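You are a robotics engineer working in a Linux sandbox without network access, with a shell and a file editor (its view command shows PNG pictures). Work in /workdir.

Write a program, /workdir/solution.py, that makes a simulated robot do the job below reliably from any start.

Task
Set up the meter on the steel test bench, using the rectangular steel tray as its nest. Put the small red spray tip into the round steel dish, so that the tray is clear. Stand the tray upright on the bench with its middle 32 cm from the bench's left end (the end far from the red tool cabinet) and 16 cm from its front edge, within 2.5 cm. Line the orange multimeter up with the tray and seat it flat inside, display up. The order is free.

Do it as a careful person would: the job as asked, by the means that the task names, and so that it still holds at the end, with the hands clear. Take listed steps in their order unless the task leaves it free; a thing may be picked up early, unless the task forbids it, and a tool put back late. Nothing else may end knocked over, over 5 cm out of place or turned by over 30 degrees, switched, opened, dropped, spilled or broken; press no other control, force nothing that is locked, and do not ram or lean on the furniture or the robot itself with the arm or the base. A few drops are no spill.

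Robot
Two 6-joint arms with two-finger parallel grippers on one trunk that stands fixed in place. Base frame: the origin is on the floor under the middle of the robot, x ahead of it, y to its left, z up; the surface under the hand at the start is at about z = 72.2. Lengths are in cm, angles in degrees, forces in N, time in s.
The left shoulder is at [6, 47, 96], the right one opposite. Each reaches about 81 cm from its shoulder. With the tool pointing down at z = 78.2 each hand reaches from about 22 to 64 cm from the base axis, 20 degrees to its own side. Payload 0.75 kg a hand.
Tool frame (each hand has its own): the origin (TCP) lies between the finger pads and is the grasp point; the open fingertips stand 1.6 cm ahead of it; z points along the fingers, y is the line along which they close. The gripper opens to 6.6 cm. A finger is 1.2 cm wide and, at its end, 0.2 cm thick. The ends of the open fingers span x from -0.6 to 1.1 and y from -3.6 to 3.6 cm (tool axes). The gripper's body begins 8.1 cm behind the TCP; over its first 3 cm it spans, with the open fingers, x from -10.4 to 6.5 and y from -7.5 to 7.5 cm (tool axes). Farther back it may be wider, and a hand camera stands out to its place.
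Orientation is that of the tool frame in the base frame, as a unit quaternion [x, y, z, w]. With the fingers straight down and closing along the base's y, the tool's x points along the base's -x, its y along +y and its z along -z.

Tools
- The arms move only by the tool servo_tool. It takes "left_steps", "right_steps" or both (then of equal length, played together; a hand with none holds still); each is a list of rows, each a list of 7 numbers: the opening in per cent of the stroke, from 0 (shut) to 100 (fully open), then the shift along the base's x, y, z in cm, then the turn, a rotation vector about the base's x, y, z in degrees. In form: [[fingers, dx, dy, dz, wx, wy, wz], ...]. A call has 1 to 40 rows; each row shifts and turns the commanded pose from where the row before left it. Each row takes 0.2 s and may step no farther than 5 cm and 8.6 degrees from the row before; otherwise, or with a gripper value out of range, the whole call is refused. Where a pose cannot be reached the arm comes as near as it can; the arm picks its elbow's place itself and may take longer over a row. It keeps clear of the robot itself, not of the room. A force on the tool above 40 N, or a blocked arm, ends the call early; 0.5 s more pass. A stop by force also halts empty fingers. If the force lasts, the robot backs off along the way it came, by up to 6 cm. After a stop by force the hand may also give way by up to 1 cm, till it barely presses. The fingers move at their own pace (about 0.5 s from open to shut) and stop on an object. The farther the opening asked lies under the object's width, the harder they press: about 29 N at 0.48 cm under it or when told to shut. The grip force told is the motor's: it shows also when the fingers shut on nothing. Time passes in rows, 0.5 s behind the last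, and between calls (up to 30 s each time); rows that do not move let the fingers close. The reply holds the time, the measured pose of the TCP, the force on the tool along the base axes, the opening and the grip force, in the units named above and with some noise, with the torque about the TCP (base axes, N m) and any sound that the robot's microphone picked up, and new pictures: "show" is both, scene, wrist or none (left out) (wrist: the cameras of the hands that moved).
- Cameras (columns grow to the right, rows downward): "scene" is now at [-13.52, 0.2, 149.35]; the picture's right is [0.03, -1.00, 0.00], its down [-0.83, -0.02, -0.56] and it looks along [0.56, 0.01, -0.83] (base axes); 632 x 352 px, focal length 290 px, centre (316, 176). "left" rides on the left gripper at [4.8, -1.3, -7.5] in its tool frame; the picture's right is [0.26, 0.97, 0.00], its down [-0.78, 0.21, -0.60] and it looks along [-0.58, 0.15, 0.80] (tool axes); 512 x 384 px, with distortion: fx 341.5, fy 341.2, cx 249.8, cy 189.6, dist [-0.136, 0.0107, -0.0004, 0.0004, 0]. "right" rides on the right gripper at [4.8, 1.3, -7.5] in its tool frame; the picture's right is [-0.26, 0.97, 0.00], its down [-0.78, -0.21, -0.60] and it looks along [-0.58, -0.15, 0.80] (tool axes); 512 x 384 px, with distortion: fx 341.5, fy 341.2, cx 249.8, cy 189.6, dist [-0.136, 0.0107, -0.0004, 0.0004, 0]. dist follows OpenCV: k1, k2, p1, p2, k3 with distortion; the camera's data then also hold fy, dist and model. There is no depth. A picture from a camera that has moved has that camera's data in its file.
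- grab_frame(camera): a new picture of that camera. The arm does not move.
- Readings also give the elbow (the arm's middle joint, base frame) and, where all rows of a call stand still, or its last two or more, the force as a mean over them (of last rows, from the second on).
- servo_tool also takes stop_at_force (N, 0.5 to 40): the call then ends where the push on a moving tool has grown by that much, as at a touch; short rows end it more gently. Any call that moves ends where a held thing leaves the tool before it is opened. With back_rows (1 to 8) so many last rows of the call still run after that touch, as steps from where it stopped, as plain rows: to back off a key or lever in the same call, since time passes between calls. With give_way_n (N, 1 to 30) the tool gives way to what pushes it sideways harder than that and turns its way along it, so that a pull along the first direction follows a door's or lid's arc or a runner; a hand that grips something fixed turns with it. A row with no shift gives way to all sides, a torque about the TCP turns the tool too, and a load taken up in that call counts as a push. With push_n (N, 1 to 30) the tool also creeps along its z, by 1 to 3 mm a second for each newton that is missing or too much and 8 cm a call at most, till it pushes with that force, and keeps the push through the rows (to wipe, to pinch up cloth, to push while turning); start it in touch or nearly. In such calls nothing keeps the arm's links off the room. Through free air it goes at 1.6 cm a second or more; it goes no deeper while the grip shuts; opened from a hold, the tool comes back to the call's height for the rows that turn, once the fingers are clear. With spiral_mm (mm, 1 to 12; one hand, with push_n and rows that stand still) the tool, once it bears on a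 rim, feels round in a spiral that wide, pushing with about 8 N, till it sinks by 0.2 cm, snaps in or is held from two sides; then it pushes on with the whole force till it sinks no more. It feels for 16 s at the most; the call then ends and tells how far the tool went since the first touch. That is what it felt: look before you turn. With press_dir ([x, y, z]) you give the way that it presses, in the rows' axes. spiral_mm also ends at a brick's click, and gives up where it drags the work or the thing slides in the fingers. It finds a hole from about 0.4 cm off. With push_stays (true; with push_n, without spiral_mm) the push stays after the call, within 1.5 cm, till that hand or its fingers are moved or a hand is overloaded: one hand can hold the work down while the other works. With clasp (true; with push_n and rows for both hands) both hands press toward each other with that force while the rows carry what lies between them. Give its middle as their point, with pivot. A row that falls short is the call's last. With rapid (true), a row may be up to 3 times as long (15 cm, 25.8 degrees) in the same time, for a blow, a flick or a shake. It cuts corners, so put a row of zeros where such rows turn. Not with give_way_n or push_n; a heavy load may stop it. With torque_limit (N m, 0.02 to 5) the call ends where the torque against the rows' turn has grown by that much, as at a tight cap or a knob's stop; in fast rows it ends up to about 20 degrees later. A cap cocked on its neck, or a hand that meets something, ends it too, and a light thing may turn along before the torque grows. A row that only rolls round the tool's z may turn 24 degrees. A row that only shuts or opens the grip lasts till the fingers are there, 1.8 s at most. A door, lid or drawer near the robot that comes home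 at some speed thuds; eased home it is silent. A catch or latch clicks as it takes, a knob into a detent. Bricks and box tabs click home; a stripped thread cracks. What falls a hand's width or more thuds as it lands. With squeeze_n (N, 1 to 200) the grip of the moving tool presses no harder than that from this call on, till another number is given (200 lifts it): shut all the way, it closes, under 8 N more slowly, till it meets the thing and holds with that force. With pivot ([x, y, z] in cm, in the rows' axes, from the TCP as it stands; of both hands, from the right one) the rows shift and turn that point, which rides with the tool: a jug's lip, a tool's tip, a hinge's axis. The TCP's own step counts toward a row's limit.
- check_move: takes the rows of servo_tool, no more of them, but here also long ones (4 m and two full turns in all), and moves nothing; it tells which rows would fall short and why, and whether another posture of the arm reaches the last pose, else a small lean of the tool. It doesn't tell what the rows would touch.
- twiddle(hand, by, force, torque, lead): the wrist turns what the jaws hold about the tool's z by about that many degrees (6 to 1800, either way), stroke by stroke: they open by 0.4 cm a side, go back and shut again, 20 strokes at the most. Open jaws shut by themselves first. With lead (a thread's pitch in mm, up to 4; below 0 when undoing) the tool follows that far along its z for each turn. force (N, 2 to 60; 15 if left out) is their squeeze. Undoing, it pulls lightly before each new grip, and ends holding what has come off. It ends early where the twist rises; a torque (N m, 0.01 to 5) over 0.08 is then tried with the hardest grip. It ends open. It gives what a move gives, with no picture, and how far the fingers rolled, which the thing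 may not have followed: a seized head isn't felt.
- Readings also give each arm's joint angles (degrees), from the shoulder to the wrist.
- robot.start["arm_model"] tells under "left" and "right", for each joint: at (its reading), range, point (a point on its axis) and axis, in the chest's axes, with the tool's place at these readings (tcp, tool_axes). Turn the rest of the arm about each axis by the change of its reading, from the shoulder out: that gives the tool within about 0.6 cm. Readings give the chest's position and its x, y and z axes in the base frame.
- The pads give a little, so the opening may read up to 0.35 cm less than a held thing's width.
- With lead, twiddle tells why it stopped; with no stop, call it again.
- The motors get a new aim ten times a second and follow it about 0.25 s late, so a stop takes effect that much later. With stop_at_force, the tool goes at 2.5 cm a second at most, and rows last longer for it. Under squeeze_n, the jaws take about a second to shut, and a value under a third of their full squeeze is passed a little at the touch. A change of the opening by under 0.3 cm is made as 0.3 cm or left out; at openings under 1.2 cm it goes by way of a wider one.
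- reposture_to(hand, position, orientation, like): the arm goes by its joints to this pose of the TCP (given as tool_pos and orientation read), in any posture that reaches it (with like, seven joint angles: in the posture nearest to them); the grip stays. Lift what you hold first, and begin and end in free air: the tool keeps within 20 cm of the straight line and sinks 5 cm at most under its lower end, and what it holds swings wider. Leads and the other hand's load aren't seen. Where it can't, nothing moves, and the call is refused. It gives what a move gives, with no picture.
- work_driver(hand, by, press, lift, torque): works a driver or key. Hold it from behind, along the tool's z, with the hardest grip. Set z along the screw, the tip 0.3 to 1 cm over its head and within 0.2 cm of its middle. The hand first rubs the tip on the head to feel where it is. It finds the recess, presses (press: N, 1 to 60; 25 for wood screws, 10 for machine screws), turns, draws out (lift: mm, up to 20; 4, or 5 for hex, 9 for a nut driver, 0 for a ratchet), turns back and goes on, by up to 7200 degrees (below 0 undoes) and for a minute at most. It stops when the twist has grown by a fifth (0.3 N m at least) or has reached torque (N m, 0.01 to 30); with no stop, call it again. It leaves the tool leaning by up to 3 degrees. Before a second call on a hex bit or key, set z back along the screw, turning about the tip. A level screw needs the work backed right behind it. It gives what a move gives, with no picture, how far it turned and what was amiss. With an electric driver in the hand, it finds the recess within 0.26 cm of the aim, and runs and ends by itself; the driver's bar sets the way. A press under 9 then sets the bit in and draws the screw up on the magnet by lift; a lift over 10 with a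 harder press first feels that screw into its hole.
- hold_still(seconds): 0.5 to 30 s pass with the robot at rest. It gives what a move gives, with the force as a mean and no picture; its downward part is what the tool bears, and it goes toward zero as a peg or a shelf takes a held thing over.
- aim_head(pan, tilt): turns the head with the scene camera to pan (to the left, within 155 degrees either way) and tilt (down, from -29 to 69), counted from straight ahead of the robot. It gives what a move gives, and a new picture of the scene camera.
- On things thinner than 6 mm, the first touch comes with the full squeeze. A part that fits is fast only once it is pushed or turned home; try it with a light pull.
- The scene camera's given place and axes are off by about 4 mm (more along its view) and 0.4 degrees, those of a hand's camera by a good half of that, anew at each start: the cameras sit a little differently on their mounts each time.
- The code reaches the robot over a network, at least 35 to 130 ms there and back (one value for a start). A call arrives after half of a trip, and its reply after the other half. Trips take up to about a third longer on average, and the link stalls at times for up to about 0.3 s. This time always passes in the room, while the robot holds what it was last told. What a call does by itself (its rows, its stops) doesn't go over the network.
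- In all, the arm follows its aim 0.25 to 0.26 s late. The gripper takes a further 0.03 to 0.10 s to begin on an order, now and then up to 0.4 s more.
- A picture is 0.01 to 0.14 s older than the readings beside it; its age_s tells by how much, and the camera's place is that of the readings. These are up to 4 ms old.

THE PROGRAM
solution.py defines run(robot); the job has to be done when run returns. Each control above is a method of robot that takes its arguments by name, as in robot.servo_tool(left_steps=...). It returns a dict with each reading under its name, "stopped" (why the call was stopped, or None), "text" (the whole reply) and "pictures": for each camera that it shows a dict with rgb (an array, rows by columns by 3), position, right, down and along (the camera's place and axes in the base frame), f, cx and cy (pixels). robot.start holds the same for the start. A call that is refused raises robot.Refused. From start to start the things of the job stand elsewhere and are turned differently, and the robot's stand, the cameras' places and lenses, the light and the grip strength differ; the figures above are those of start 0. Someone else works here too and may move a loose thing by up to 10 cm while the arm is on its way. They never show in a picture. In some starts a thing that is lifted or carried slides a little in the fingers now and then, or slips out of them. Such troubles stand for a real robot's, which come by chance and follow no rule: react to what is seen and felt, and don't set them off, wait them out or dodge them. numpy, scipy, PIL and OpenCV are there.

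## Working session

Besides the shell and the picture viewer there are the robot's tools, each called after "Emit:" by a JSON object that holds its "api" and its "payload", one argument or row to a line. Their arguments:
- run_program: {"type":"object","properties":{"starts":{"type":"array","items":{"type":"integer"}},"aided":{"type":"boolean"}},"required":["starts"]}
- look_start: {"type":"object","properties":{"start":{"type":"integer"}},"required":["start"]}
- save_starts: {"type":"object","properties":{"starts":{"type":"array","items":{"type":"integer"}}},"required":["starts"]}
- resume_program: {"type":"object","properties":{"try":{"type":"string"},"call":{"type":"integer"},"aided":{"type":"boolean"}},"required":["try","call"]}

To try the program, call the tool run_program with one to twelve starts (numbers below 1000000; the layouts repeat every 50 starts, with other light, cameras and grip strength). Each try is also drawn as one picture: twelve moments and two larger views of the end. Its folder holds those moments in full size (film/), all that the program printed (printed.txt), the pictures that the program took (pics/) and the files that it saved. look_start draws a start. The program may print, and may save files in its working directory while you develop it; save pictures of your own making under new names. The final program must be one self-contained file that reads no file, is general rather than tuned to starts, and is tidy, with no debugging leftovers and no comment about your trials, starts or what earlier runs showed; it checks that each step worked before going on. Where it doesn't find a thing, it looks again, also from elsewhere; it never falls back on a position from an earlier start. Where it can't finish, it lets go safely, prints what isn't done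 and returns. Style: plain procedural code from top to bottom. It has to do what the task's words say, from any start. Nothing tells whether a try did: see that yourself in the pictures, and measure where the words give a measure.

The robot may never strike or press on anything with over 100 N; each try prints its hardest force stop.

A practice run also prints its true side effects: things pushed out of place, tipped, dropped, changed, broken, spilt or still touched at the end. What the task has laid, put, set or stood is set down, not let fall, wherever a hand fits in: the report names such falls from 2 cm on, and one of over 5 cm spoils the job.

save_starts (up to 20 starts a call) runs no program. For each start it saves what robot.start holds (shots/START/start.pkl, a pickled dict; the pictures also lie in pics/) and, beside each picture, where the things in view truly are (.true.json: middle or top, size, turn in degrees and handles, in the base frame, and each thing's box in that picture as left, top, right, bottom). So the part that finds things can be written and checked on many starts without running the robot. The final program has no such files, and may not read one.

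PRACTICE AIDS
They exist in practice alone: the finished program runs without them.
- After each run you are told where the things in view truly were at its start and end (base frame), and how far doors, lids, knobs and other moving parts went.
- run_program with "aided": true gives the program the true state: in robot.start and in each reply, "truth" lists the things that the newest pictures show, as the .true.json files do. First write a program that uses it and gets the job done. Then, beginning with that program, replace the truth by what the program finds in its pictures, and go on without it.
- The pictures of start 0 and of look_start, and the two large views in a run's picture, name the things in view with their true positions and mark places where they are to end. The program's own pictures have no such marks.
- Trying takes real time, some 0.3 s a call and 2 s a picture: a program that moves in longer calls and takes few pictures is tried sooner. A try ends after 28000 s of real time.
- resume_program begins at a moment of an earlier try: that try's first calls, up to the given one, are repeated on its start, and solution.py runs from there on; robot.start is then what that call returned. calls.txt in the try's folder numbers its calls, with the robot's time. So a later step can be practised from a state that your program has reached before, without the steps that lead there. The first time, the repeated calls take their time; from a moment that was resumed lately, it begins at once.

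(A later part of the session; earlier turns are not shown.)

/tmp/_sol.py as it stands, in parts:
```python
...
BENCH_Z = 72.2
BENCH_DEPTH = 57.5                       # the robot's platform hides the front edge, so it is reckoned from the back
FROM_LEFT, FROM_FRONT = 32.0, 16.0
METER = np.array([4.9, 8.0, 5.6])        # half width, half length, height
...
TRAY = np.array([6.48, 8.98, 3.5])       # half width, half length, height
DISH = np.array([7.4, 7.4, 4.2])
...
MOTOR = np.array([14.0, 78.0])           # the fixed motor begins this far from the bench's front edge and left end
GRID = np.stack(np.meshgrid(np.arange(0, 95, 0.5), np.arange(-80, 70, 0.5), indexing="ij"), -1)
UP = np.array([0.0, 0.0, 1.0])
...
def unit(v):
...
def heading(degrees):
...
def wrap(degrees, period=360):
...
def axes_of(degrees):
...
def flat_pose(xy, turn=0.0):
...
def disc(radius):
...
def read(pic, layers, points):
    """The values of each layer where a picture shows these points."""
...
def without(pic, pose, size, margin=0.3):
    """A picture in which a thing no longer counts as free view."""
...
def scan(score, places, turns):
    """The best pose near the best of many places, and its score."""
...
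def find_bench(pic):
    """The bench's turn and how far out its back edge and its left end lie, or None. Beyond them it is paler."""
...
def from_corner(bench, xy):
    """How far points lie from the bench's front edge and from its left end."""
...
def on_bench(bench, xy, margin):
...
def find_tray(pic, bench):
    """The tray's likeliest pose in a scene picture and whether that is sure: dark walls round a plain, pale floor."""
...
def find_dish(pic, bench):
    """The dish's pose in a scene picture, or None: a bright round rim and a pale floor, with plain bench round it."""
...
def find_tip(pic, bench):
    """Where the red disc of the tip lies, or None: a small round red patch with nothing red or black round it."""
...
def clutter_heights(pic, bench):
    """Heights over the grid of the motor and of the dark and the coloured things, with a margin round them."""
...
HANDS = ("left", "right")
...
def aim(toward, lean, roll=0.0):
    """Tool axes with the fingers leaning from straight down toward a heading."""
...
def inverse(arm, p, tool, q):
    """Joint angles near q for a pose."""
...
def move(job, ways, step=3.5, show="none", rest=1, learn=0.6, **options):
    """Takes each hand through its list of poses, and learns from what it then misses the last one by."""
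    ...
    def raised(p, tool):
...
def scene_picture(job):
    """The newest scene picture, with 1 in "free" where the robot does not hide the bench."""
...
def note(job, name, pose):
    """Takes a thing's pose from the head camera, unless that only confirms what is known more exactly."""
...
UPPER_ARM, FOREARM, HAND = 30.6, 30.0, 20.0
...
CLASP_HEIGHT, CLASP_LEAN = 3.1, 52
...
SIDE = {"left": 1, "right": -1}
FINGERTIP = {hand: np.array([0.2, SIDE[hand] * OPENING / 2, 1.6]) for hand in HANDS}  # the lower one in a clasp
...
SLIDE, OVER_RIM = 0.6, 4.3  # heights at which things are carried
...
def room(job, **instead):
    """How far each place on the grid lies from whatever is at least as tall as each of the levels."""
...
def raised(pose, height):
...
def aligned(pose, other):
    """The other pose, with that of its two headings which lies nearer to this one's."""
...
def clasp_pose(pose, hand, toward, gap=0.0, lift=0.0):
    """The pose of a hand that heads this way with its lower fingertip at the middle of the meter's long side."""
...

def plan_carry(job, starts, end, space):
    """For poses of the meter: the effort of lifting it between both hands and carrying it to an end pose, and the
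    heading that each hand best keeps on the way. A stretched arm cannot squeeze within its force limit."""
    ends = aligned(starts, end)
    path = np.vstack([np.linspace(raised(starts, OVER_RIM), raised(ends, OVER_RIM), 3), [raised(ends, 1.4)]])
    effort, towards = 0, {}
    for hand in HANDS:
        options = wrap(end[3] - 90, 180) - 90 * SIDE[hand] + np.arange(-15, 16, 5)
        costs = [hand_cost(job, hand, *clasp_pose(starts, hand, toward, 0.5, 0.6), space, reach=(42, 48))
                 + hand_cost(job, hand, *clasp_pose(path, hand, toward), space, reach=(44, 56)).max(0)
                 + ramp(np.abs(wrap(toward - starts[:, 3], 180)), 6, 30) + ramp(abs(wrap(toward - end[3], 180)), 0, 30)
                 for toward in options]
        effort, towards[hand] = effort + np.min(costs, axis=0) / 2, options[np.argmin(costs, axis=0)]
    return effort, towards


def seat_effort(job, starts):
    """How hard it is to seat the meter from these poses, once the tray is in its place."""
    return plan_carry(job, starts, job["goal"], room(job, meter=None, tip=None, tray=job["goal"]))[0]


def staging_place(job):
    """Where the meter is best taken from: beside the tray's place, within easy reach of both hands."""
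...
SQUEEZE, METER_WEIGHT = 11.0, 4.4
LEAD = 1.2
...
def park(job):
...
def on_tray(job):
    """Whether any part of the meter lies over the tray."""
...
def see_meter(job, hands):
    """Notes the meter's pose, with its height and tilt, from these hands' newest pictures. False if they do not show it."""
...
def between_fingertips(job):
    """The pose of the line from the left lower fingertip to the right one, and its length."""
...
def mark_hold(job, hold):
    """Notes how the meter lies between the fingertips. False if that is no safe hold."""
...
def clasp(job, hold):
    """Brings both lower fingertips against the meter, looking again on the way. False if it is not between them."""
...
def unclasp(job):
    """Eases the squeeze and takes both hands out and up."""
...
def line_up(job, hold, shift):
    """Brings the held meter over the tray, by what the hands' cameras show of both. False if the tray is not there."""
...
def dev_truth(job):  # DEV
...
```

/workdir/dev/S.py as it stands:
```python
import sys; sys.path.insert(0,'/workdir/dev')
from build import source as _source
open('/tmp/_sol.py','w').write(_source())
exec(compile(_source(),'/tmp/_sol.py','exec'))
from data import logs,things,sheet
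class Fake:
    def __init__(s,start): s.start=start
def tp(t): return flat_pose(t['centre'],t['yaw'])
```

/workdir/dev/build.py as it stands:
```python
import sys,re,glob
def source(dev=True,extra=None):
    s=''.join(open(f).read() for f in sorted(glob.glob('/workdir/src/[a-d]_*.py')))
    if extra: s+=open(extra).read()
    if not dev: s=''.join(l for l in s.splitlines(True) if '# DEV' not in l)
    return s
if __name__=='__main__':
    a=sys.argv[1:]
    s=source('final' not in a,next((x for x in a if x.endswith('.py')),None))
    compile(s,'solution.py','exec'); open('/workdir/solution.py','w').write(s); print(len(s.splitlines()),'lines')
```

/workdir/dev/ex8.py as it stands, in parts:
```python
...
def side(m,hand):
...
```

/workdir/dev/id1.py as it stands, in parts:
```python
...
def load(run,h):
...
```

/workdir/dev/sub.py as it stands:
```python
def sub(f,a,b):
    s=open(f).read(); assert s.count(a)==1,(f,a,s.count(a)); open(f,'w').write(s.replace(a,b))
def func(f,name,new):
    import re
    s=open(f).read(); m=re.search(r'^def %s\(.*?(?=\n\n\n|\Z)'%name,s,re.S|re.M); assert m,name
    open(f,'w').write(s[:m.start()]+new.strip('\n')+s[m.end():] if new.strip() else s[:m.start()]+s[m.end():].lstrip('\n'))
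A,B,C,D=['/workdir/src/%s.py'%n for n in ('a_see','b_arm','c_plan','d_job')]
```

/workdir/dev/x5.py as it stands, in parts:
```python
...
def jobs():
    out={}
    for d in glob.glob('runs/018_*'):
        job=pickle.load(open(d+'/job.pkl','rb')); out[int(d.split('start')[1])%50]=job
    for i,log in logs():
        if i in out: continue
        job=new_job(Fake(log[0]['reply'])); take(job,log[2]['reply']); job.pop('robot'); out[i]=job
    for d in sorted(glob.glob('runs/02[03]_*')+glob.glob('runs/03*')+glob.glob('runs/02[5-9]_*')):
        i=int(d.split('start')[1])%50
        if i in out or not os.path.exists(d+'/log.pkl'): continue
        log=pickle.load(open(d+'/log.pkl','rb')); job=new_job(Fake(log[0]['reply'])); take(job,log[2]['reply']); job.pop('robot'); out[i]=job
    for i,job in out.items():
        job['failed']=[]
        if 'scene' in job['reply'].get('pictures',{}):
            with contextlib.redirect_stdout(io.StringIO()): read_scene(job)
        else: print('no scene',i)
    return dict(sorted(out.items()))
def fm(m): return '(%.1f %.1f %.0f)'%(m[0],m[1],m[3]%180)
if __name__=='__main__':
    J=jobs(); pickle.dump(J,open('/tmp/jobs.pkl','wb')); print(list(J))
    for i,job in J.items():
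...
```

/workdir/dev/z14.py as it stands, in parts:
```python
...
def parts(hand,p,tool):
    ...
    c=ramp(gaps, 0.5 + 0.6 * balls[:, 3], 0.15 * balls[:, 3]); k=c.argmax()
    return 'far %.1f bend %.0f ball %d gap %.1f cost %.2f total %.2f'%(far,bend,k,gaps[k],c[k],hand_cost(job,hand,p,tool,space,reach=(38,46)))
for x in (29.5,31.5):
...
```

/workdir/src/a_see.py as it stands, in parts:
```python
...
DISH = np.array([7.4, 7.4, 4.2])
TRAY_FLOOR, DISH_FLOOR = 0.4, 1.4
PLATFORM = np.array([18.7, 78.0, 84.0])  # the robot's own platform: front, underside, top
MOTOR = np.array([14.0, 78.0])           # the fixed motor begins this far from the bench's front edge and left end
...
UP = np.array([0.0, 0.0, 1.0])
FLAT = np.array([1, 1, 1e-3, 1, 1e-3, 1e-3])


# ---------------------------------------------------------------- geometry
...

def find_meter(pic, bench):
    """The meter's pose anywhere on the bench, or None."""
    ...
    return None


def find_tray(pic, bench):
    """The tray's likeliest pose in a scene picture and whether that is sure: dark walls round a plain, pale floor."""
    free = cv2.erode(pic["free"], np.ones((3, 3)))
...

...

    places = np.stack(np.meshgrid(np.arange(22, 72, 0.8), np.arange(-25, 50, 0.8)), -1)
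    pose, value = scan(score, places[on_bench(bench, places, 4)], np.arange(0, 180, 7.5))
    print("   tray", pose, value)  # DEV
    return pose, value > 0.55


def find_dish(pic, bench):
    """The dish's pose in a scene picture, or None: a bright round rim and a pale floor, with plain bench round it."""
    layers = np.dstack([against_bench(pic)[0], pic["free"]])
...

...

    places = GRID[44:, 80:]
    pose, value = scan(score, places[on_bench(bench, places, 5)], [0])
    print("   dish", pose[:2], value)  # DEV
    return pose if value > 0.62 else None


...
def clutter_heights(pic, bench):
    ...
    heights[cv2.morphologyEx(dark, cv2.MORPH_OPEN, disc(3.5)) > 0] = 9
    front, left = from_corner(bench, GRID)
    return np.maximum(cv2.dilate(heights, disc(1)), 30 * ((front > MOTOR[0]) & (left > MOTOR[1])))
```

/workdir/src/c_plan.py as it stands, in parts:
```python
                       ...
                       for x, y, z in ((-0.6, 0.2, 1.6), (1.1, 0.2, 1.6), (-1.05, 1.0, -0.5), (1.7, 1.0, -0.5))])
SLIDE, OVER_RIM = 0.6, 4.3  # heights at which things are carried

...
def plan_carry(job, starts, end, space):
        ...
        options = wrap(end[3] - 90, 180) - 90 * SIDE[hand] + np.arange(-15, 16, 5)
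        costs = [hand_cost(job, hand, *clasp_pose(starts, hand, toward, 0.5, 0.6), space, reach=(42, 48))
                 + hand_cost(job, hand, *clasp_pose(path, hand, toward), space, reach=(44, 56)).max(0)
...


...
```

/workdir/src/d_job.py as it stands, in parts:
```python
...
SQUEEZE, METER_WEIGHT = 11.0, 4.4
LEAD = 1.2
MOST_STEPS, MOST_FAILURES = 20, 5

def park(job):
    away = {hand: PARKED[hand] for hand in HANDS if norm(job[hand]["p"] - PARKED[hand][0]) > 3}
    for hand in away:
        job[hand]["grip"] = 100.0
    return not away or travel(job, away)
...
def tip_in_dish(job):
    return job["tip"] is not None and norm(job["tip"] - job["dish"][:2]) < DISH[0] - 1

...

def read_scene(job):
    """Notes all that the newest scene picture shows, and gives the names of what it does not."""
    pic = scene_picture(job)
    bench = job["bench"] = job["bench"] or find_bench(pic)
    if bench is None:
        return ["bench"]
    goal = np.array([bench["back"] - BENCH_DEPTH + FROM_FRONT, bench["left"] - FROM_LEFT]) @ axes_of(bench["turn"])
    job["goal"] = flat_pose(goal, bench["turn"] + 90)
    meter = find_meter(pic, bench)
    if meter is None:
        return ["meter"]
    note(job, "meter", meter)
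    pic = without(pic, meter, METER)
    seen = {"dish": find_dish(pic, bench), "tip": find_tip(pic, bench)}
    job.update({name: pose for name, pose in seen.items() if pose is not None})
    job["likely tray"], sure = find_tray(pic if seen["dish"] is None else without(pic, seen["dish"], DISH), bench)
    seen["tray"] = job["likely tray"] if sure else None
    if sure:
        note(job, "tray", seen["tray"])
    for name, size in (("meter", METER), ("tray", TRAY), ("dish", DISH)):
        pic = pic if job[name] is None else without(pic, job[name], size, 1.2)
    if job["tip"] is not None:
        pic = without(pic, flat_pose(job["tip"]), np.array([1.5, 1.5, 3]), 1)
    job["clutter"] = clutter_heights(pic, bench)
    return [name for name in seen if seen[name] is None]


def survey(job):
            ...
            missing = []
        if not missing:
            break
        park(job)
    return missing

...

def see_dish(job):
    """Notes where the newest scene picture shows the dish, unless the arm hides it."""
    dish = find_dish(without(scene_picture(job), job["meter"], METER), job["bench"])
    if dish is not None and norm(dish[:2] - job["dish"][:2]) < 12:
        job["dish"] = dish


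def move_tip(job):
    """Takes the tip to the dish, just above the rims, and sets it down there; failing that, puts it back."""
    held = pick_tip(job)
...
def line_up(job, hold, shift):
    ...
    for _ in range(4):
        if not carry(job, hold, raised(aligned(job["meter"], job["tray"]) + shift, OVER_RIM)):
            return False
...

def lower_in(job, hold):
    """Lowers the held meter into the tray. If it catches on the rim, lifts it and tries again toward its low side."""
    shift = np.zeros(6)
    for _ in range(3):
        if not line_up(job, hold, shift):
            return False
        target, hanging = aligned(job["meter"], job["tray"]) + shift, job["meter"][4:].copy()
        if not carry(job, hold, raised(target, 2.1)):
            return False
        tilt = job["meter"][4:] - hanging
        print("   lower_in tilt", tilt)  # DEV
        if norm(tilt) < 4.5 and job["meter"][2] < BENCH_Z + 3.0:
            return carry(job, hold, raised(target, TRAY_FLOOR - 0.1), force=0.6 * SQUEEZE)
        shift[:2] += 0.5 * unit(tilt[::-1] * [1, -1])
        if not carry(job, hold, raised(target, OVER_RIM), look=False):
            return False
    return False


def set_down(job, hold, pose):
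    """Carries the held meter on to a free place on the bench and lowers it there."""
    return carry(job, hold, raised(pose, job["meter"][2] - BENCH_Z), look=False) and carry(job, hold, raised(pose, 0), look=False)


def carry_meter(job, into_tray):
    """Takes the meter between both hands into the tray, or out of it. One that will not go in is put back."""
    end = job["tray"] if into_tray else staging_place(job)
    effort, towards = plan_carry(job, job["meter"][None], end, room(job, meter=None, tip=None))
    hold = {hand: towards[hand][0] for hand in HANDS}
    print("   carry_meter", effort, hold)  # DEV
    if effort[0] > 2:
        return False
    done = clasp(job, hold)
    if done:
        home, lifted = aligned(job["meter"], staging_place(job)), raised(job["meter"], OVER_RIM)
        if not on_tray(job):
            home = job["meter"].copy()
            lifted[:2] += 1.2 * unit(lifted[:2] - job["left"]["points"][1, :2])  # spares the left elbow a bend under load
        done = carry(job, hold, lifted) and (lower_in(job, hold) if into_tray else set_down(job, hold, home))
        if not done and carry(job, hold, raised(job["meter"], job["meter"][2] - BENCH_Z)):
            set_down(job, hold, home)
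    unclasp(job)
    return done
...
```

```bash
cd /workdir; cat > dev/q3.py <<'E'
import re,numpy as np
np.set_printoptions(precision=2,suppress=True,linewidth=200)
L=open('/tmp/q2a.txt').readlines()+open('/tmp/q2b.txt').readlines(); L.sort()
A=np.array([[float(x) for x in re.findall(r'-?\d+\.?\d*',l[18:])] for l in L])
names='dish off other d_tray rest tray toff tother t_dish mt vis'.split()
for k,n in enumerate(names): print(n,np.percentile(A[:,k],[0,1,5,25,50,75,95,99,100]))
print('dish weak/wrong'); print(''.join(l for l,a in zip(L,A) if (a[0]<0.72 or a[1]>2.5)))
print('tray weak/wrong'); print(''.join(l for l,a in zip(L,A) if (a[5]<0.56 or a[6]>2) and a[9]>6))
print('tray other'); print(''.join(l for l,a in zip(L,A) if a[7]>0.44))
print('dish rest'); print(''.join(l for l,a in zip(L,A) if a[4]>0.55))
E
python3 dev/q3.py | cut -c1-150
```

```text
dish [0.57 0.66 0.78 0.87 0.91 0.95 0.98 1.   1.  ]
off [ 0.   0.1  0.2  0.4  0.6  1.1  1.7  2.  39.4]
other [0.28 0.32 0.35 0.4  0.46 0.53 0.65 0.73 0.78]
d_tray [ 0.1   0.26  0.7   1.8   2.4   3.42 63.19 64.94 65.3 ]
rest [0.23 0.27 0.29 0.32 0.34 0.43 0.56 0.6  0.64]
tray [0.28 0.34 0.55 0.67 0.74 0.82 0.89 0.92 0.92]
toff [ 0.    0.1   0.2   0.3   0.5   0.8   1.2   2.27 33.1 ]
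tother [0.2  0.23 0.25 0.28 0.31 0.34 0.44 0.49 0.52]
t_dish [ 1.4   1.56  1.9   2.5   3.85 17.1  22.3  31.21 41.2 ]
mt [ 0.    1.   13.   21.   30.   35.   40.   43.11 46.  ]
vis [0.45 0.56 0.76 1.   1.   1.   1.   1.   1.  ]
dish weak/wrong
020_start7#42      dish 0.71 off  0.4 | other 0.57 (tray  2.8) | rest 0.40 || tray 0.74 off  0.4 | other 0.23 (dish 18.2) | m-t 22 vis 1.00
020_start7#66      dish 0.67 off  0.5 | other 0.34 (tray 42.9) | rest 0.33 || tray 0.37 off  2.4 | other 0.20 (dish 14.9) | m-t 1 vis 1.00
026_start26#50     dish 0.65 off  0.8 | other 0.55 (tray  2.1) | rest 0.32 || tray 0.78 off  0.3 | other 0.30 (dish 17.6) | m-t 19 vis 1.00
026_start26#64     dish 0.64 off  0.8 | other 0.55 (tray  2.0) | rest 0.34 || tray 0.81 off  0.3 | other 0.29 (dish 17.7) | m-t 21 vis 1.00
026_start26#72     dish 0.69 off 25.2 | other 0.68 (tray  2.1) | rest 0.31 || tray 0.79 off  0.3 | other 0.29 (dish 17.4) | m-t 16 vis 1.00
026_start7#71      dish 0.71 off  0.2 | other 0.33 (tray 41.0) | rest 0.33 || tray 0.32 off  2.2 | other 0.23 (dish 18.4) | m-t 1 vis 1.00
shot107            dish 0.69 off  0.2 | other 0.54 (tray  1.2) | rest 0.52 || tray 0.83 off  0.5 | other 0.36 (dish 15.4) | m-t 34 vis 0.56
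shot116            dish 0.57 off 39.4 | other 0.55 (tray 54.7) | rest 0.56 || tray 0.81 off  0.5 | other 0.49 (dish 20.6) | m-t 27 vis 0.45
shot123            dish 0.60 off  0.9 | other 0.53 (tray 61.6) | rest 0.54 || tray 0.82 off  0.6 | other 0.49 (dish  2.1) | m-t 35 vis 0.52

tray weak/wrong
025_start17#52     dish 0.87 off  1.7 | other 0.51 (tray  2.7) | rest 0.36 || tray 0.52 off  0.7 | other 0.38 (dish 14.9) | m-t 16 vis 1.00
025_start17#68     dish 0.86 off  1.7 | other 0.60 (tray  2.8) | rest 0.35 || tray 0.55 off  0.7 | other 0.36 (dish 14.9) | m-t 16 vis 1.00
025_start6#36      dish 0.96 off  0.3 | other 0.50 (tray  1.6) | rest 0.32 || tray 0.55 off  0.6 | other 0.34 (dish 14.9) | m-t 15 vis 1.00
shot117            dish 0.97 off  0.9 | other 0.50 (tray 63.6) | rest 0.47 || tray 0.52 off  0.5 | other 0.42 (dish 30.1) | m-t 35 vis 1.00

tray other
026_start18#28     dish 0.91 off  2.0 | other 0.67 (tray  1.7) | rest 0.52 || tray 0.66 off  1.0 | other 0.47 (dish 15.6) | m-t 15 vis 1.00
shot102            dish 0.80 off  1.5 | other 0.45 (tray  2.3) | rest 0.39 || tray 0.89 off  1.2 | other 0.45 (dish  3.9) | m-t 33 vis 0.63
shot104            dish 1.00 off  0.5 | other 0.55 (tray 61.4) | rest 0.56 || tray 0.79 off  0.6 | other 0.45 (dish  2.5) | m-t 38 vis 0.77
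shot11             dish 0.90 off  0.3 | other 0.54 (tray 60.8) | rest 0.55 || tray 0.77 off  0.7 | other 0.50 (dish  2.8) | m-t 36 vis 0.73
shot113            dish 0.98 off  0.8 | other 0.52 (tray  2.0) | rest 0.45 || tray 0.90 off  0.3 | other 0.46 (dish  2.2) | m-t 36 vis 0.76
shot116            dish 0.57 off 39.4 | other 0.55 (tray 54.7) | rest 0.56 || tray 0.81 off  0.5 | other 0.49 (dish 20.6) | m-t 27 vis 0.45
shot122            dish 0.79 off  0.8 | other 0.51 (tray 61.8) | rest 0.50 || tray 0.90 off  0.2 | other 0.48 (dish  3.3) | m-t 39 vis 0.56
shot123            dish 0.60 off  0.9 | other 0.53 (tray 61.6) | rest 0.54 || tray 0.82 off  0.6 | other 0.49 (dish  2.1) | m-t 35 vis 0.52
shot17             dish 1.00 off  0.7 | other 0.53 (tray 65.0) | rest 0.54 || tray 0.74 off  0.6 | other 0.49 (dish  2.9) | m-t 35 vis 0.80
shot170            dish 0.96 off  1.4 | other 0.43 (tray  1.9) | rest 0.51 || tray 0.92 off  1.0 | other 0.47 (dish 25.7) | m-t 31 vis 0.81
shot175            dish 0.97 off  0.5 | other 0.61 (tray 64.6) | rest 0.62 || tray 0.90 off  0.5 | other 0.52 (dish  2.5) | m-t 32 vis 0.76
shot177            dish 0.98 off  0.3 | other 0.46 (tray  1.4) | rest 0.44 || tray 0.76 off  0.8 | other 0.46 (dish  3.0) | m-t 39 vis 0.77
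shot19             dish 0.77 off  0.4 | other 0.60 (tray 65.1) | rest 0.59 || tray 0.83 off  0.5 | other 0.50 (dish  2.4) | m-t 38 vis 0.58
shot20             dish 0.99 off  0.9 | other 0.57 (tray 63.6) | rest 0.58 || tray 0.89 off  0.9 | other 0.47 (dish  3.7) | m-t 31 vis 0.74
shot25             dish 0.91 off  0.2 | other 0.58 (tray 64.6) | rest 0.58 || tray 0.92 off  0.5 | other 0.47 (dish  2.5) | m-t 32 vis 0.75
shot29             dish 0.75 off  1.8 | other 0.60 (tray  1.5) | rest 0.57 || tray 0.68 off  1.4 | other 0.47 (dish  3.9) | m-t 31 vis 0.68
shot8              dish 0.89 off  1.1 | other 0.40 (tray 15.4) | rest 0.36 || tray 0.68 off  0.9 | other 0.45 (dish 21.3) | m-t 31 vis 0.99

dish rest
shot101            dish 0.87 off  0.5 | other 0.59 (tray 64.0) | rest 0.59 || tray 0.64 off  0.4 | other 0.35 (dish  2.9) | m-t 35 vis 1.00
shot104            dish 1.00 off  0.5 | other 0.55 (tray 61.4) | rest 0.56 || tray 0.79 off  0.6 | other 0.45 (dish  2.5) | m-t 38 vis 0.77
shot109            dish 0.91 off  0.3 | other 0.57 (tray 63.3) | rest 0.57 || tray 0.80 off  0.4 | other 0.35 (dish 12.6) | m-t 40 vis 1.00
shot115            dish 0.98 off  1.1 | other 0.56 (tray 65.1) | rest 0.56 || tray 0.88 off  0.4 | other 0.27 (dish 22.8) | m-t 38 vis 0.99
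shot116            dish 0.57 off 39.4 | other 0.55 (tray 54.7) | rest 0.56 || tray 0.81 off  0.5 | other 0.49 (dish 20.6) | m-t 27 vis 0.45
shot118            dish 0.91 off  0.8 | other 0.59 (tray 63.1) | rest 0.60 || tray 0.80 off  0.5 | other 0.34 (dish  3.1) | m-t 37 vis 0.99
shot119            dish 0.99 off  0.3 | other 0.35 (tray 16.2) | rest 0.56 || tray 0.77 off  1.3 | other 0.41 (dish  2.5) | m-t 38 vis 0.79
shot124            dish 0.95 off  0.7 | other 0.56 (tray 56.4) | rest 0.56 || tray 0.68 off  0.1 | other 0.37 (dish  2.6) | m-t 24 vis 0.96
shot128            dish 0.98 off  0.7 | other 0.65 (tray 64.3) | rest 0.64 || tray 0.85 off  0.2 | other 0.33 (dish 13.5) | m-t 38 vis 0.94
shot129            dish 0.82 off  1.8 | other 0.56 (tray 59.5) | rest 0.57 || tray 0.82 off  1.3 | other 0.43 (dish  4.0) | m-t 31 vis 0.74
shot15             dish 1.00 off  0.4 | other 0.57 (tray 65.3) | rest 0.56 || tray 0.81 off  0.3 | other 0.40 (dish  2.9) | m-t 38 vis 0.82
shot173            dish 0.92 off  0.4 | other 0.54 (tray 62.6) | rest 0.56 || tray 0.77 off  0.5 | other 0.42 (dish  2.7) | m-t 35 vis 0.74
shot174            dish 0.94 off  1.9 | other 0.57 (tray 52.3) | rest 0.57 || tray 0.77 off  1.2 | other 0.40 (dish  4.4) | m-t 24 vis 0.77
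shot175            dish 0.97 off  0.5 | other 0.61 (tray 64.6) | rest 0.62 || tray 0.90 off  0.5 | other 0.52 (dish  2.5) | m-t 32 vis 0.76
shot178            dish 0.93 off  1.1 | other 0.62 (tray 64.2) | rest 0.63 || tray 0.77 off  0.9 | other 0.31 (dish  3.7) | m-t 38 vis 1.00
shot179            dish 1.00 off  0.9 | other 0.55 (tray 60.7) | rest 0.56 || tray 0.82 off  0.8 | other 0.37 (dish  3.2) | m-t 31 vis 1.00
shot19             dish 0.77 off  0.4 | other 0.60 (tray 65.1) | rest 0.59 || tray 0.83 off  0.5 | other 0.50 (dish  2.4) | m-t 38 vis 0.58
shot20             dish 0.99 off  0.9 | other 0.57 (tray 63.6) | rest 0.58 || tray 0.89 off  0.9 | other 0.47 (dish  3.7) | m-t 31 vis 0.74
shot25             dish 0.91 off  0.2 | other 0.58 (tray 64.6) | rest 0.58 || tray 0.92 off  0.5 | other 0.47 (dish  2.5) | m-t 32 vis 0.75
shot28             dish 0.85 off  0.8 | other 0.54 (tray 64.9) | rest 0.56 || tray 0.81 off  0.6 | other 0.40 (dish  2.5) | m-t 38 vis 1.00
shot29             dish 0.75 off  1.8 | other 0.60 (tray  1.5) | rest 0.57 || tray 0.68 off  1.4 | other 0.47 (dish  3.9) | m-t 31 vis 0.68
shot9              dish 0.92 off  1.3 | other 0.59 (tray 63.8) | rest 0.60 || tray 0.75 off  0.8 | other 0.32 (dish  3.0) | m-t 40 vis 1.00
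```

```bash
cd /workdir; cp -r src src_v4; cat > /tmp/e1.py <<'E'
import sys; sys.path.insert(0,'/workdir/dev')
from sub import *
# vessels
sub(A,'''    """The tray's likeliest pose in a scene picture and whether that is sure: dark walls round a plain, pale floor."""''',
      '''    """The tray's likeliest pose in a scene picture, and its score: dark walls round a plain, pale floor."""''')
sub(A,'''    pose, value = scan(score, places[on_bench(bench, places, 4)], np.arange(0, 180, 7.5))
    print("   tray", pose, value)  # DEV
    return pose, value > 0.55
''','''    return scan(score, places[on_bench(bench, places, 4)], np.arange(0, 180, 7.5))
''')
sub(A,'''    """The dish's pose in a scene picture, or None: a bright round rim and a pale floor, with plain bench round it."""''',
      '''    """The dish's likeliest pose in a scene picture, and its score: a bright round rim, a pale floor, plain bench round it."""''')
sub(A,'''    pose, value = scan(score, places[on_bench(bench, places, 5)], [0])
    print("   dish", pose[:2], value)  # DEV
    return pose if value > 0.62 else None
''','''    return scan(score, places[on_bench(bench, places, 5) & ~by_motor(bench, places, 3)], [0])


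def find_vessels(pic, bench):
    """The dish and the tray, each with its score. Either may pass for the other, so both orders of search are tried."""
    dish, tray = find_dish(pic, bench), find_tray(pic, bench)
    pairs = [(dish, find_tray(without(pic, dish[0], DISH), bench)), (find_dish(without(pic, tray[0], TRAY), bench), tray)]
    print("   vessels", *["dish %s %.2f tray %s %.2f;" % (d[0][:2], d[1], t[0][[0, 1, 3]], t[1]) for d, t in pairs])  # DEV
    return max(pairs, key=lambda pair: pair[0][1] + pair[1][1])
''')
sub(A,'''def find_meter(pic, bench):''','''def by_motor(bench, xy, margin):
    front, left = from_corner(bench, xy)
    return (front > MOTOR[0] - margin) & (left > MOTOR[1] - margin)


def find_meter(pic, bench):''')
sub(A,'''    front, left = from_corner(bench, GRID)
    return np.maximum(cv2.dilate(heights, disc(1)), 30 * ((front > MOTOR[0]) & (left > MOTOR[1])))''',
'''    return np.maximum(cv2.dilate(heights, disc(1)), 30 * by_motor(bench, GRID, 0))''')
sub(A,'''TRAY_FLOOR, DISH_FLOOR = 0.4, 1.4
''','''TIP = np.array([1.5, 1.5, 3.0])
TRAY_FLOOR, DISH_FLOOR = 0.4, 1.4
''')
sub(A,'''FLAT = np.array([1, 1, 1e-3, 1, 1e-3, 1e-3])
''','''FLAT = np.array([1, 1, 1e-3, 1, 1e-3, 1e-3])
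SURE = 0.55                              # the score from which the tray or the dish counts as found
''')
func(D,'read_scene','''
def read_scene(job):
    """Notes all that the newest scene picture shows, and gives the names of what it does not."""
    pic = scene_picture(job)
    bench = job["bench"] = job["bench"] or find_bench(pic)
    if bench is None:
        return ["bench"]
    goal = np.array([bench["back"] - BENCH_DEPTH + FROM_FRONT, bench["left"] - FROM_LEFT]) @ axes_of(bench["turn"])
    job["goal"] = flat_pose(goal, bench["turn"] + 90)
    meter = find_meter(pic, bench)
    if meter is None:
        return ["meter"]
    note(job, "meter", meter)
    pic = without(pic, meter, METER)
    tip = find_tip(pic, bench)
    if tip is not None:
        job["tip"], pic = tip, without(pic, flat_pose(tip), TIP)
    (dish, dish_score), (job["likely tray"], tray_score) = find_vessels(pic, bench)
    if dish_score > SURE:
        job["dish"] = dish
    if tray_score > SURE:
        note(job, "tray", job["likely tray"])
    for name, size in (("meter", METER), ("tray", TRAY), ("dish", DISH)):
        pic = pic if job[name] is None else without(pic, job[name], size, 1.2)
    job["clutter"] = clutter_heights(pic if tip is None else without(pic, flat_pose(tip), TIP, 1), bench)
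    return [name for name, seen in (("dish", dish_score > SURE), ("tip", tip is not None), ("tray", tray_score > SURE)) if not seen]
''')
sub(D,'''        if not missing:
            break
        park(job)
    return missing''','''        park(job)
        if not missing:
            break
    return missing''')
func(D,'see_dish','''
def see_dish(job):
    """Notes where the newest scene picture shows the dish, unless the arm hides it."""
    pic = without(without(scene_picture(job), job["meter"], METER), job["tray"], TRAY)
    dish, score = find_dish(pic, job["bench"])
    print("   see_dish", dish[:2], score)  # DEV
    if score > SURE and norm(dish[:2] - job["dish"][:2]) < 12:
        job["dish"] = dish
''')
sub(D,'< DISH[0] - 1','< DISH[0] - 0.5')
# carry
sub(D,'LEAD = 1.2','LEAD = 0.8')
func(D,'carry','''
def carry(job, hold, end, look=False):
    """Takes the clasped meter to a pose in short moves, keeping up the squeeze till it is about to land.
    A stretched arm goes first and stays higher, so that the squeeze helps it to lift. False if it does not get there."""
    start = raised(job["meter"], job["meter"][2] - BENCH_Z)
    count = int(max(norm(end[:3] - start[:3]) / 4.6, abs(end[3] - start[3]) / 12)) + 1
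    for k, pose in enumerate(np.linspace(start, end, count + 1)[1:]):
        line, ways = pose + hold["offset"], {}
        for hand in HANDS:
            arm, inward, tool = job[hand], SIDE[hand] * heading(line[3]), aim(hold[hand], CLASP_LEAN, -90 * SIDE[hand])
            arm["push"] = inward * SQUEEZE + UP * METER_WEIGHT / 2
            if pose[2] < BENCH_Z + 1:
                arm.update(push=inward * 0.6 * SQUEEZE, slack=np.zeros(6))
            p = line[:3] - inward * hold["width"] / 2 - tool @ FINGERTIP[hand]
            higher = UP * np.interp(norm(p - HAND * tool[:, 2] - arm["points"][1]), [42, 47], [0, LEAD]) * (pose[2] > BENCH_Z + 3)
            ways[hand] = [(arm["p"] + higher, arm["R"])] * int(k == 0 and end[2] > start[2] + 1.5) + [(p + higher, tool)]
        moved = move(job, ways, step=0.7, learn=0.5, show="wrist" if look and k == count - 1 else "none")
        line, width = between_fingertips(job)
        job["meter"][:4] = (pose + wrap(line - hold["offset"] - pose))[:4]
        print("   carry", job["meter"] - pose, "width %.2f" % width, dev_truth(job))  # DEV
        hold.update(lost=bool(job["reply"]["stopped"]) or abs(width - hold["width"]) > 0.7, width=width)
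        if hold["lost"] or not moved:
            return False
    return not look or see_meter(job, HANDS) and mark_hold(job, hold)
''')
sub(D,'''raised(aligned(job["meter"], job["tray"]) + shift, OVER_RIM)):''','''raised(aligned(job["meter"], job["tray"]) + shift, OVER_RIM), look=True):''')
func(D,'lower_in','''
def lower_in(job, hold):
    """Lowers the held meter into the tray. If it catches on the rim, lifts it and tries again toward its low side."""
    shift = np.zeros(6)
    for _ in range(3):
        if not line_up(job, hold, shift):
            return False
        target, across = aligned(job["meter"], job["tray"]) + shift, heading(job["meter"][3])[:2]
        pitch = across * (job["meter"][4:] @ across)
        if not carry(job, hold, raised(target, HALFWAY), look=True):
            return False
        tilt = job["meter"][4:] - pitch
        print("   lower_in tilt", tilt, job["meter"][2] - BENCH_Z)  # DEV
        if np.all(np.abs(axes_of(job["meter"][3]) @ tilt) < [4.5, 8]) and job["meter"][2] < BENCH_Z + HALFWAY + 0.9:
            return carry(job, hold, raised(target, TRAY_FLOOR + 0.2))
        shift[:2] += 0.5 * unit(tilt[::-1] * [1, -1])
        if not carry(job, hold, raised(target, OVER_RIM)):
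            return False
    return False
''')
func(D,'set_down','''
def set_down(job, hold, pose):
    """Carries the held meter on to a free place on the bench and lowers it there."""
    way = [raised(job["meter"], OVER_RIM), raised(pose, OVER_RIM)] * int(on_tray(job)) + [raised(pose, HALFWAY), raised(pose, 0.2)]
    return all(carry(job, hold, step) for step in way)
''')
func(D,'carry_meter','''
def carry_meter(job, into_tray):
    """Takes the meter between both hands into the tray, or out of it. One that will not go in is put back."""
    end = job["tray"] if into_tray else staging_place(job)
    effort, towards = plan_carry(job, job["meter"][None], end, room(job, meter=None, tip=None))
    hold = {hand: towards[hand][0] for hand in HANDS}
    print("   carry_meter", effort, hold)  # DEV
    if effort[0] > 2:
        return False
    done = clasp(job, hold)
    if done:
        home = aligned(job["meter"], staging_place(job)) if on_tray(job) else job["meter"].copy()
        done = carry(job, hold, raised(job["meter"], OVER_RIM), look=True) and (not into_tray or lower_in(job, hold))
        if not (done and into_tray or hold["lost"]):
            done = set_down(job, hold, home) and done
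    unclasp(job)
    return done
''')
sub(C,'''SLIDE, OVER_RIM = 0.6, 4.3  # heights at which things are carried''','''SLIDE, HALFWAY, OVER_RIM = 0.6, 2.1, 4.3  # heights at which things are carried''')
E
python3 /tmp/e1.py; python3 dev/build.py; python3 dev/x5.py
```

```text
1385 lines
[0, 1, 2, 3, 4, 5, 6, 7, 8, 9, 10, 11, 12, 13, 17, 18, 19, 20, 22, 26, 28]
0 [32.  9.] (30.5 -9.2 90) [0.2  0.26 0.17 0.28 0.36 0.2  0.26 0.44] -90.0 95.0
1 [48.  6.] (38.2 -8.5 90) [0.82 1.39 0.67 0.69 1.11 0.81 1.14 0.98] -85.0 85.0
2 [33. 10.] (29.8 -8.5 90) [0.18 0.21 0.17 0.29 0.29 0.2  0.22 0.45] -90.0 90.0
3 [37. 10.] (29.8 -8.2 90) [0.21 0.24 0.2  0.33 0.31 0.24 0.25 0.51] -90.0 90.0
4 [38.  6.] (29.6 -10.1 89) [0.36 0.46 0.28 0.51 0.42 0.35 0.45 0.54] -91.0 89.0
5 [37.  4.] (29.9 -12.4 91) [0.61 0.75 0.47 0.59 0.84 0.62 0.69 0.85] -94.0 91.0
6 [33.  5.] (30.2 -11.0 90) [0.48 0.56 0.41 0.49 0.59 0.48 0.54 0.66] -90.0 90.0
7 [37. 16.] (36.4 -2.4 90) [0.44 0.46 0.44 0.57 0.46 0.46 0.48 0.66] -90.0 90.0
8 [37.  5.] (30.0 -11.0 90) [0.48 0.55 0.36 0.49 0.57 0.46 0.53 0.67] -90.0 90.0
9 [41.  6.] (31.0 -9.0 90) [0.28 0.61 0.22 0.24 0.39 0.25 0.43 0.52] -90.0 85.0
10 [33. 10.] (29.8 -8.8 90) [0.19 0.22 0.17 0.29 0.31 0.2  0.22 0.45] -90.0 90.0
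11 [36.  5.] (30.2 -10.8 90) [0.46 0.53 0.39 0.48 0.6  0.46 0.51 0.7 ] -90.0 90.0
12 [38.  5.] (29.5 -11.4 90) [0.48 0.58 0.33 0.56 0.6  0.47 0.56 0.6 ] -95.0 90.0
13 [37. 11.] (30.0 -7.9 90) [0.22 0.25 0.22 0.34 0.29 0.26 0.26 0.51] -90.0 90.0
17 [33.  6.] (29.8 -10.4 90) [0.42 0.48 0.37 0.51 0.54 0.43 0.46 0.66] -90.0 90.0
18 [44.  7.] (34.1 -7.8 89) [0.39 0.74 0.29 0.35 0.54 0.38 0.61 0.57] -86.0 84.0
19 [37.  5.] (30.7 -11.1 90) [0.51 0.6  0.43 0.51 0.63 0.51 0.57 0.72] -90.0 90.0
20 [38.  5.] (30.2 -11.0 91) [0.5  0.57 0.28 0.57 0.58 0.43 0.55 0.59] -94.0 91.0
22 [35. 14.] (33.2 -4.6 90) [0.28 0.29 0.28 0.41 0.3  0.31 0.31 0.5 ] -90.0 90.0
26 [36.  5.] (30.5 -10.2 90) [0.42 0.5  0.37 0.46 0.55 0.43 0.48 0.67] -90.0 90.0
28 [42.  5.] (31.7 -10.3 90) [0.34 0.75 0.29 0.28 0.58 0.34 0.54 0.6 ] -90.0 85.0
```

```bash
cd /workdir; cat > dev/q4.py <<'E'
from x1 import *
from x5 import fm
J=pickle.load(open('/tmp/jobs.pkl','rb'))
def far(job,pose,hand,toward):
    p,tool=clasp_pose(pose,hand,toward); return norm(p-HAND*tool[:,2]-job[hand]['points'][1])
def q3(job,pose,hand,toward):
    p,tool=clasp_pose(pose,hand,toward); return np.degrees(inverse(job[hand],p,tool,np.radians([55,45,90,0,-60,0]))[2])
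src=open('/tmp/_sol.py').read(); i=src.index('def plan_carry'); f=src[i:src.index('def seat_effort')]
for reach in ('(42, 48)','(43.5, 47.5)','(44, 47)'):
    exec(f.replace('(42, 48)',reach)); print(reach)
    for i in (0,1,4,5,6,9,12,18,26,28):
        job=J[i]; s=staging_place(job); d=np.array([[0,0,0],[2,0,0],[-2,0,0],[0,2,0],[0,1,0],[0,-1,0],[0,-2,0],[0,-3,0]]); P=s+np.c_[d[:,:2],0*d[:,0],d[:,2],0*d[:,:2]]
        e,t=plan_carry(job,P,job['goal'],room(job,meter=None,tip=None,tray=job['goal']))
        print(i,job['goal'][:2].round(),fm(s),'%.2f'%e[0],e[1:]-e[0],'far %.1f'%far(job,s,'left',t['left'][0]),'right far at goal %.1f'%far(job,job['goal'],'right',t['right'][0]))
E
python3 dev/q4.py
```

```text
(42, 48)
0 [32.  9.] (30.5 -9.2 90) 0.20 [ 0.06 -0.03  0.09  0.05  0.06  0.16  0.39] far 44.2 right far at goal 45.6
1 [48.  6.] (38.2 -8.5 90) 0.82 [ 0.57 -0.15 -0.16 -0.1   0.13  0.3   0.48] far 47.5 right far at goal 53.0
4 [38.  6.] (29.6 -10.1 89) 0.36 [ 0.1  -0.08  0.2   0.1   0.04  0.06  0.17] far 44.7 right far at goal 45.8
5 [37.  4.] (29.9 -12.4 91) 0.61 [ 0.14 -0.13  0.2   0.08  0.12  0.23  0.34] far 47.1 right far at goal 44.3
6 [33.  5.] (30.2 -11.0 90) 0.48 [ 0.08 -0.07  0.24  0.1   0.07  0.11  0.23] far 45.5 right far at goal 42.5
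9 [41.  6.] (31.0 -9.0 90) 0.28 [ 0.33 -0.06  0.09 -0.03  0.05  0.11  0.23] far 44.3 right far at goal 47.6
12 [38.  5.] (29.5 -11.4 90) 0.48 [ 0.1  -0.14  0.13  0.07  0.05  0.12  0.26] far 46.3 right far at goal 45.0
18 [44.  7.] (34.1 -7.8 89) 0.39 [ 0.35 -0.09  0.07 -0.03  0.07  0.15  0.25] far 44.6 right far at goal 50.1
26 [36.  5.] (30.5 -10.2 90) 0.42 [ 0.08 -0.05  0.28  0.12  0.07  0.13  0.19] far 45.0 right far at goal 44.9
28 [42.  5.] (31.7 -10.3 90) 0.34 [ 0.41 -0.05 -0.08 -0.03  0.1   0.24  0.4 ] far 45.7 right far at goal 47.3
(43.5, 47.5)
0 [32.  9.] (30.5 -9.2 90) 0.16 [ 0.05 -0.01  0.13  0.07  0.05  0.15  0.41] far 44.2 right far at goal 45.6
1 [48.  6.] (38.2 -8.5 90) 0.86 [ 0.65 -0.23 -0.25 -0.15  0.21  0.46  0.76] far 47.5 right far at goal 53.0
4 [38.  6.] (29.6 -10.1 89) 0.31 [ 0.1  -0.05  0.25  0.13  0.04  0.08  0.23] far 44.7 right far at goal 45.8
5 [37.  4.] (29.9 -12.4 91) 0.61 [ 0.17 -0.18  0.14  0.04  0.17  0.32  0.57] far 47.1 right far at goal 44.3
6 [33.  5.] (30.2 -11.0 90) 0.43 [ 0.12 -0.07  0.26  0.1   0.09  0.18  0.38] far 45.5 right far at goal 42.5
9 [41.  6.] (31.0 -9.0 90) 0.23 [ 0.32 -0.04  0.13  0.    0.04  0.11  0.26] far 44.3 right far at goal 47.6
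12 [38.  5.] (29.5 -11.4 90) 0.43 [ 0.13 -0.15  0.14  0.06  0.08  0.19  0.42] far 45.6 right far at goal 45.0
18 [44.  7.] (34.1 -7.8 89) 0.34 [ 0.35 -0.08  0.09 -0.01  0.07  0.16  0.31] far 44.6 right far at goal 50.1
26 [36.  5.] (30.5 -10.2 90) 0.36 [ 0.1  -0.04  0.31  0.14  0.08  0.17  0.29] far 45.0 right far at goal 44.9
28 [42.  5.] (31.7 -10.3 90) 0.29 [ 0.43 -0.05 -0.07 -0.03  0.13  0.32  0.55] far 45.7 right far at goal 47.3
(44, 47)
0 [32.  9.] (30.5 -9.2 90) 0.16 [ 0.03 -0.01  0.13  0.07  0.03  0.15  0.46] far 45.0 right far at goal 45.6
1 [48.  6.] (38.2 -8.5 90) 0.94 [ 0.77 -0.3  -0.33 -0.2   0.28  0.63  1.05] far 46.8 right far at goal 53.0
4 [38.  6.] (29.6 -10.1 89) 0.30 [ 0.1  -0.04  0.26  0.14  0.04  0.11  0.33] far 44.7 right far at goal 45.8
5 [37.  4.] (29.9 -12.4 91) 0.65 [ 0.24 -0.22  0.08  0.01  0.22  0.47  0.87] far 46.4 right far at goal 44.3
6 [33.  5.] (30.2 -11.0 90) 0.41 [ 0.17 -0.08  0.27  0.1   0.13  0.28  0.58] far 45.5 right far at goal 42.5
9 [41.  6.] (31.0 -9.0 90) 0.23 [ 0.31 -0.04  0.14  0.01  0.02  0.11  0.31] far 44.3 right far at goal 47.6
12 [38.  5.] (29.5 -11.4 90) 0.41 [ 0.18 -0.15  0.14  0.06  0.11  0.3   0.63] far 45.6 right far at goal 45.0
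18 [44.  7.] (34.1 -7.8 89) 0.33 [ 0.36 -0.07  0.1   0.    0.06  0.18  0.39] far 44.6 right far at goal 50.1
26 [36.  5.] (30.5 -10.2 90) 0.35 [ 0.12 -0.04  0.33  0.15  0.09  0.23  0.43] far 45.0 right far at goal 44.9
28 [42.  5.] (31.7 -10.3 90) 0.28 [ 0.45 -0.06 -0.06 -0.04  0.17  0.43  0.75] far 45.7 right far at goal 47.3
```

```bash
cd /workdir; python3 - <<'E'
import sys; sys.path.insert(0,'dev')
from sub import *
sub(C,'reach=(42, 48)','reach=(43.5, 47.5)')
E
python3 dev/build.py; cd dev; export OMP_NUM_THREADS=1 OPENBLAS_NUM_THREADS=1; (timeout 570 python3 p9.py 1 42 > /tmp/p9a.txt 2>&1 & sleep 4; timeout 566 python3 p9.py 2 42 > /tmp/p9b.txt 2>&1; wait); cat /tmp/p9a.txt /tmp/p9b.txt | cut -c1-420
```

```text
1385 lines
1 tgt(38.2 -8.5 90) 0.86 | (45.2 -9.4 81) r[270,0,6] c0.8>(38.9 -8.0 78) None e1.57
26 tgt(30.5 -10.2 90) 0.36 | (33.5 -17.9 7) r[180,5.1,8] c0.4>(40.1 -14.5 47) r[270,2.7,10] c0.4>(31.4 -9.6 76) None e0.63
28 tgt(31.7 -10.3 90) 0.29 | (40.7 -22.6 23) r[90,2.7,10] c0.4>(34.9 -14.2 50) r[0,5.1,4.5] c0.4>(37.0 -10.5 72) r[90,2.7,4.5] c0.5>(32.3 -9.6 86) None e0.53
28 tgt(31.7 -10.3 90) 0.29 | (40.2 -18.8 15) r[180,5.1,6] c0.5>(34.7 -21.8 49) r[90,2.7,3] c0.4>(32.8 -20.5 56) r[0,3.4,10] c0.4>(35.6 -11.5 91) r[90,0,3] c0.5>(32.8 -11.5 91) None e0.63
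[1, 99, 2, 2, 2, 2, 2, 2, 2, 4, 2, 3, 2, 1, 4, 2, 3, 2, 1, 99, 99, 1, 3, 4, 2, 2, 2, 2, 1, 0, 1, 2, 3, 3, 1, 2, 3, 2, 1, 2, 3, 99]
18 tgt(34.1 -7.8 89) 0.34 | (38.8 -19.4 73) r[0,5.1,8] c0.4>(38.6 -11.1 113) r[90,-2.7,4.5] c0.6>(33.3 -12.7 100) r[270,1.8,1.5] c0.5>(34.7 -12.4 102) r[0,-3.4,4.5] c0.4>(34.4 -7.6 85) None e0.57
1 tgt(38.2 -8.5 90) 0.86 | (42.0 -10.8 33) r[0,5.1,4.5] c0.7>(38.7 -13.9 56) r[180,5.1,6] c0.4>(40.6 -8.6 87) None e1.65
28 tgt(31.7 -10.3 90) 0.29 | (40.7 -21.8 166) r[180,-5.1,10] c0.5>(33.6 -16.3 110) r[180,-3.4,6] c0.4>(32.7 -10.7 88) None e0.55
[2, 3, 3, 2, 1, 2, 2, 3, 0, 2, 0, 2, 4, 1, 3, 99, 3, 1, 2, 2, 2, 2, 99, 2, 2, 3, 3, 2, 2, 1, 3, 2, 3, 3, 0, 2, 1, 3, 2, 1, 1, 99]
```

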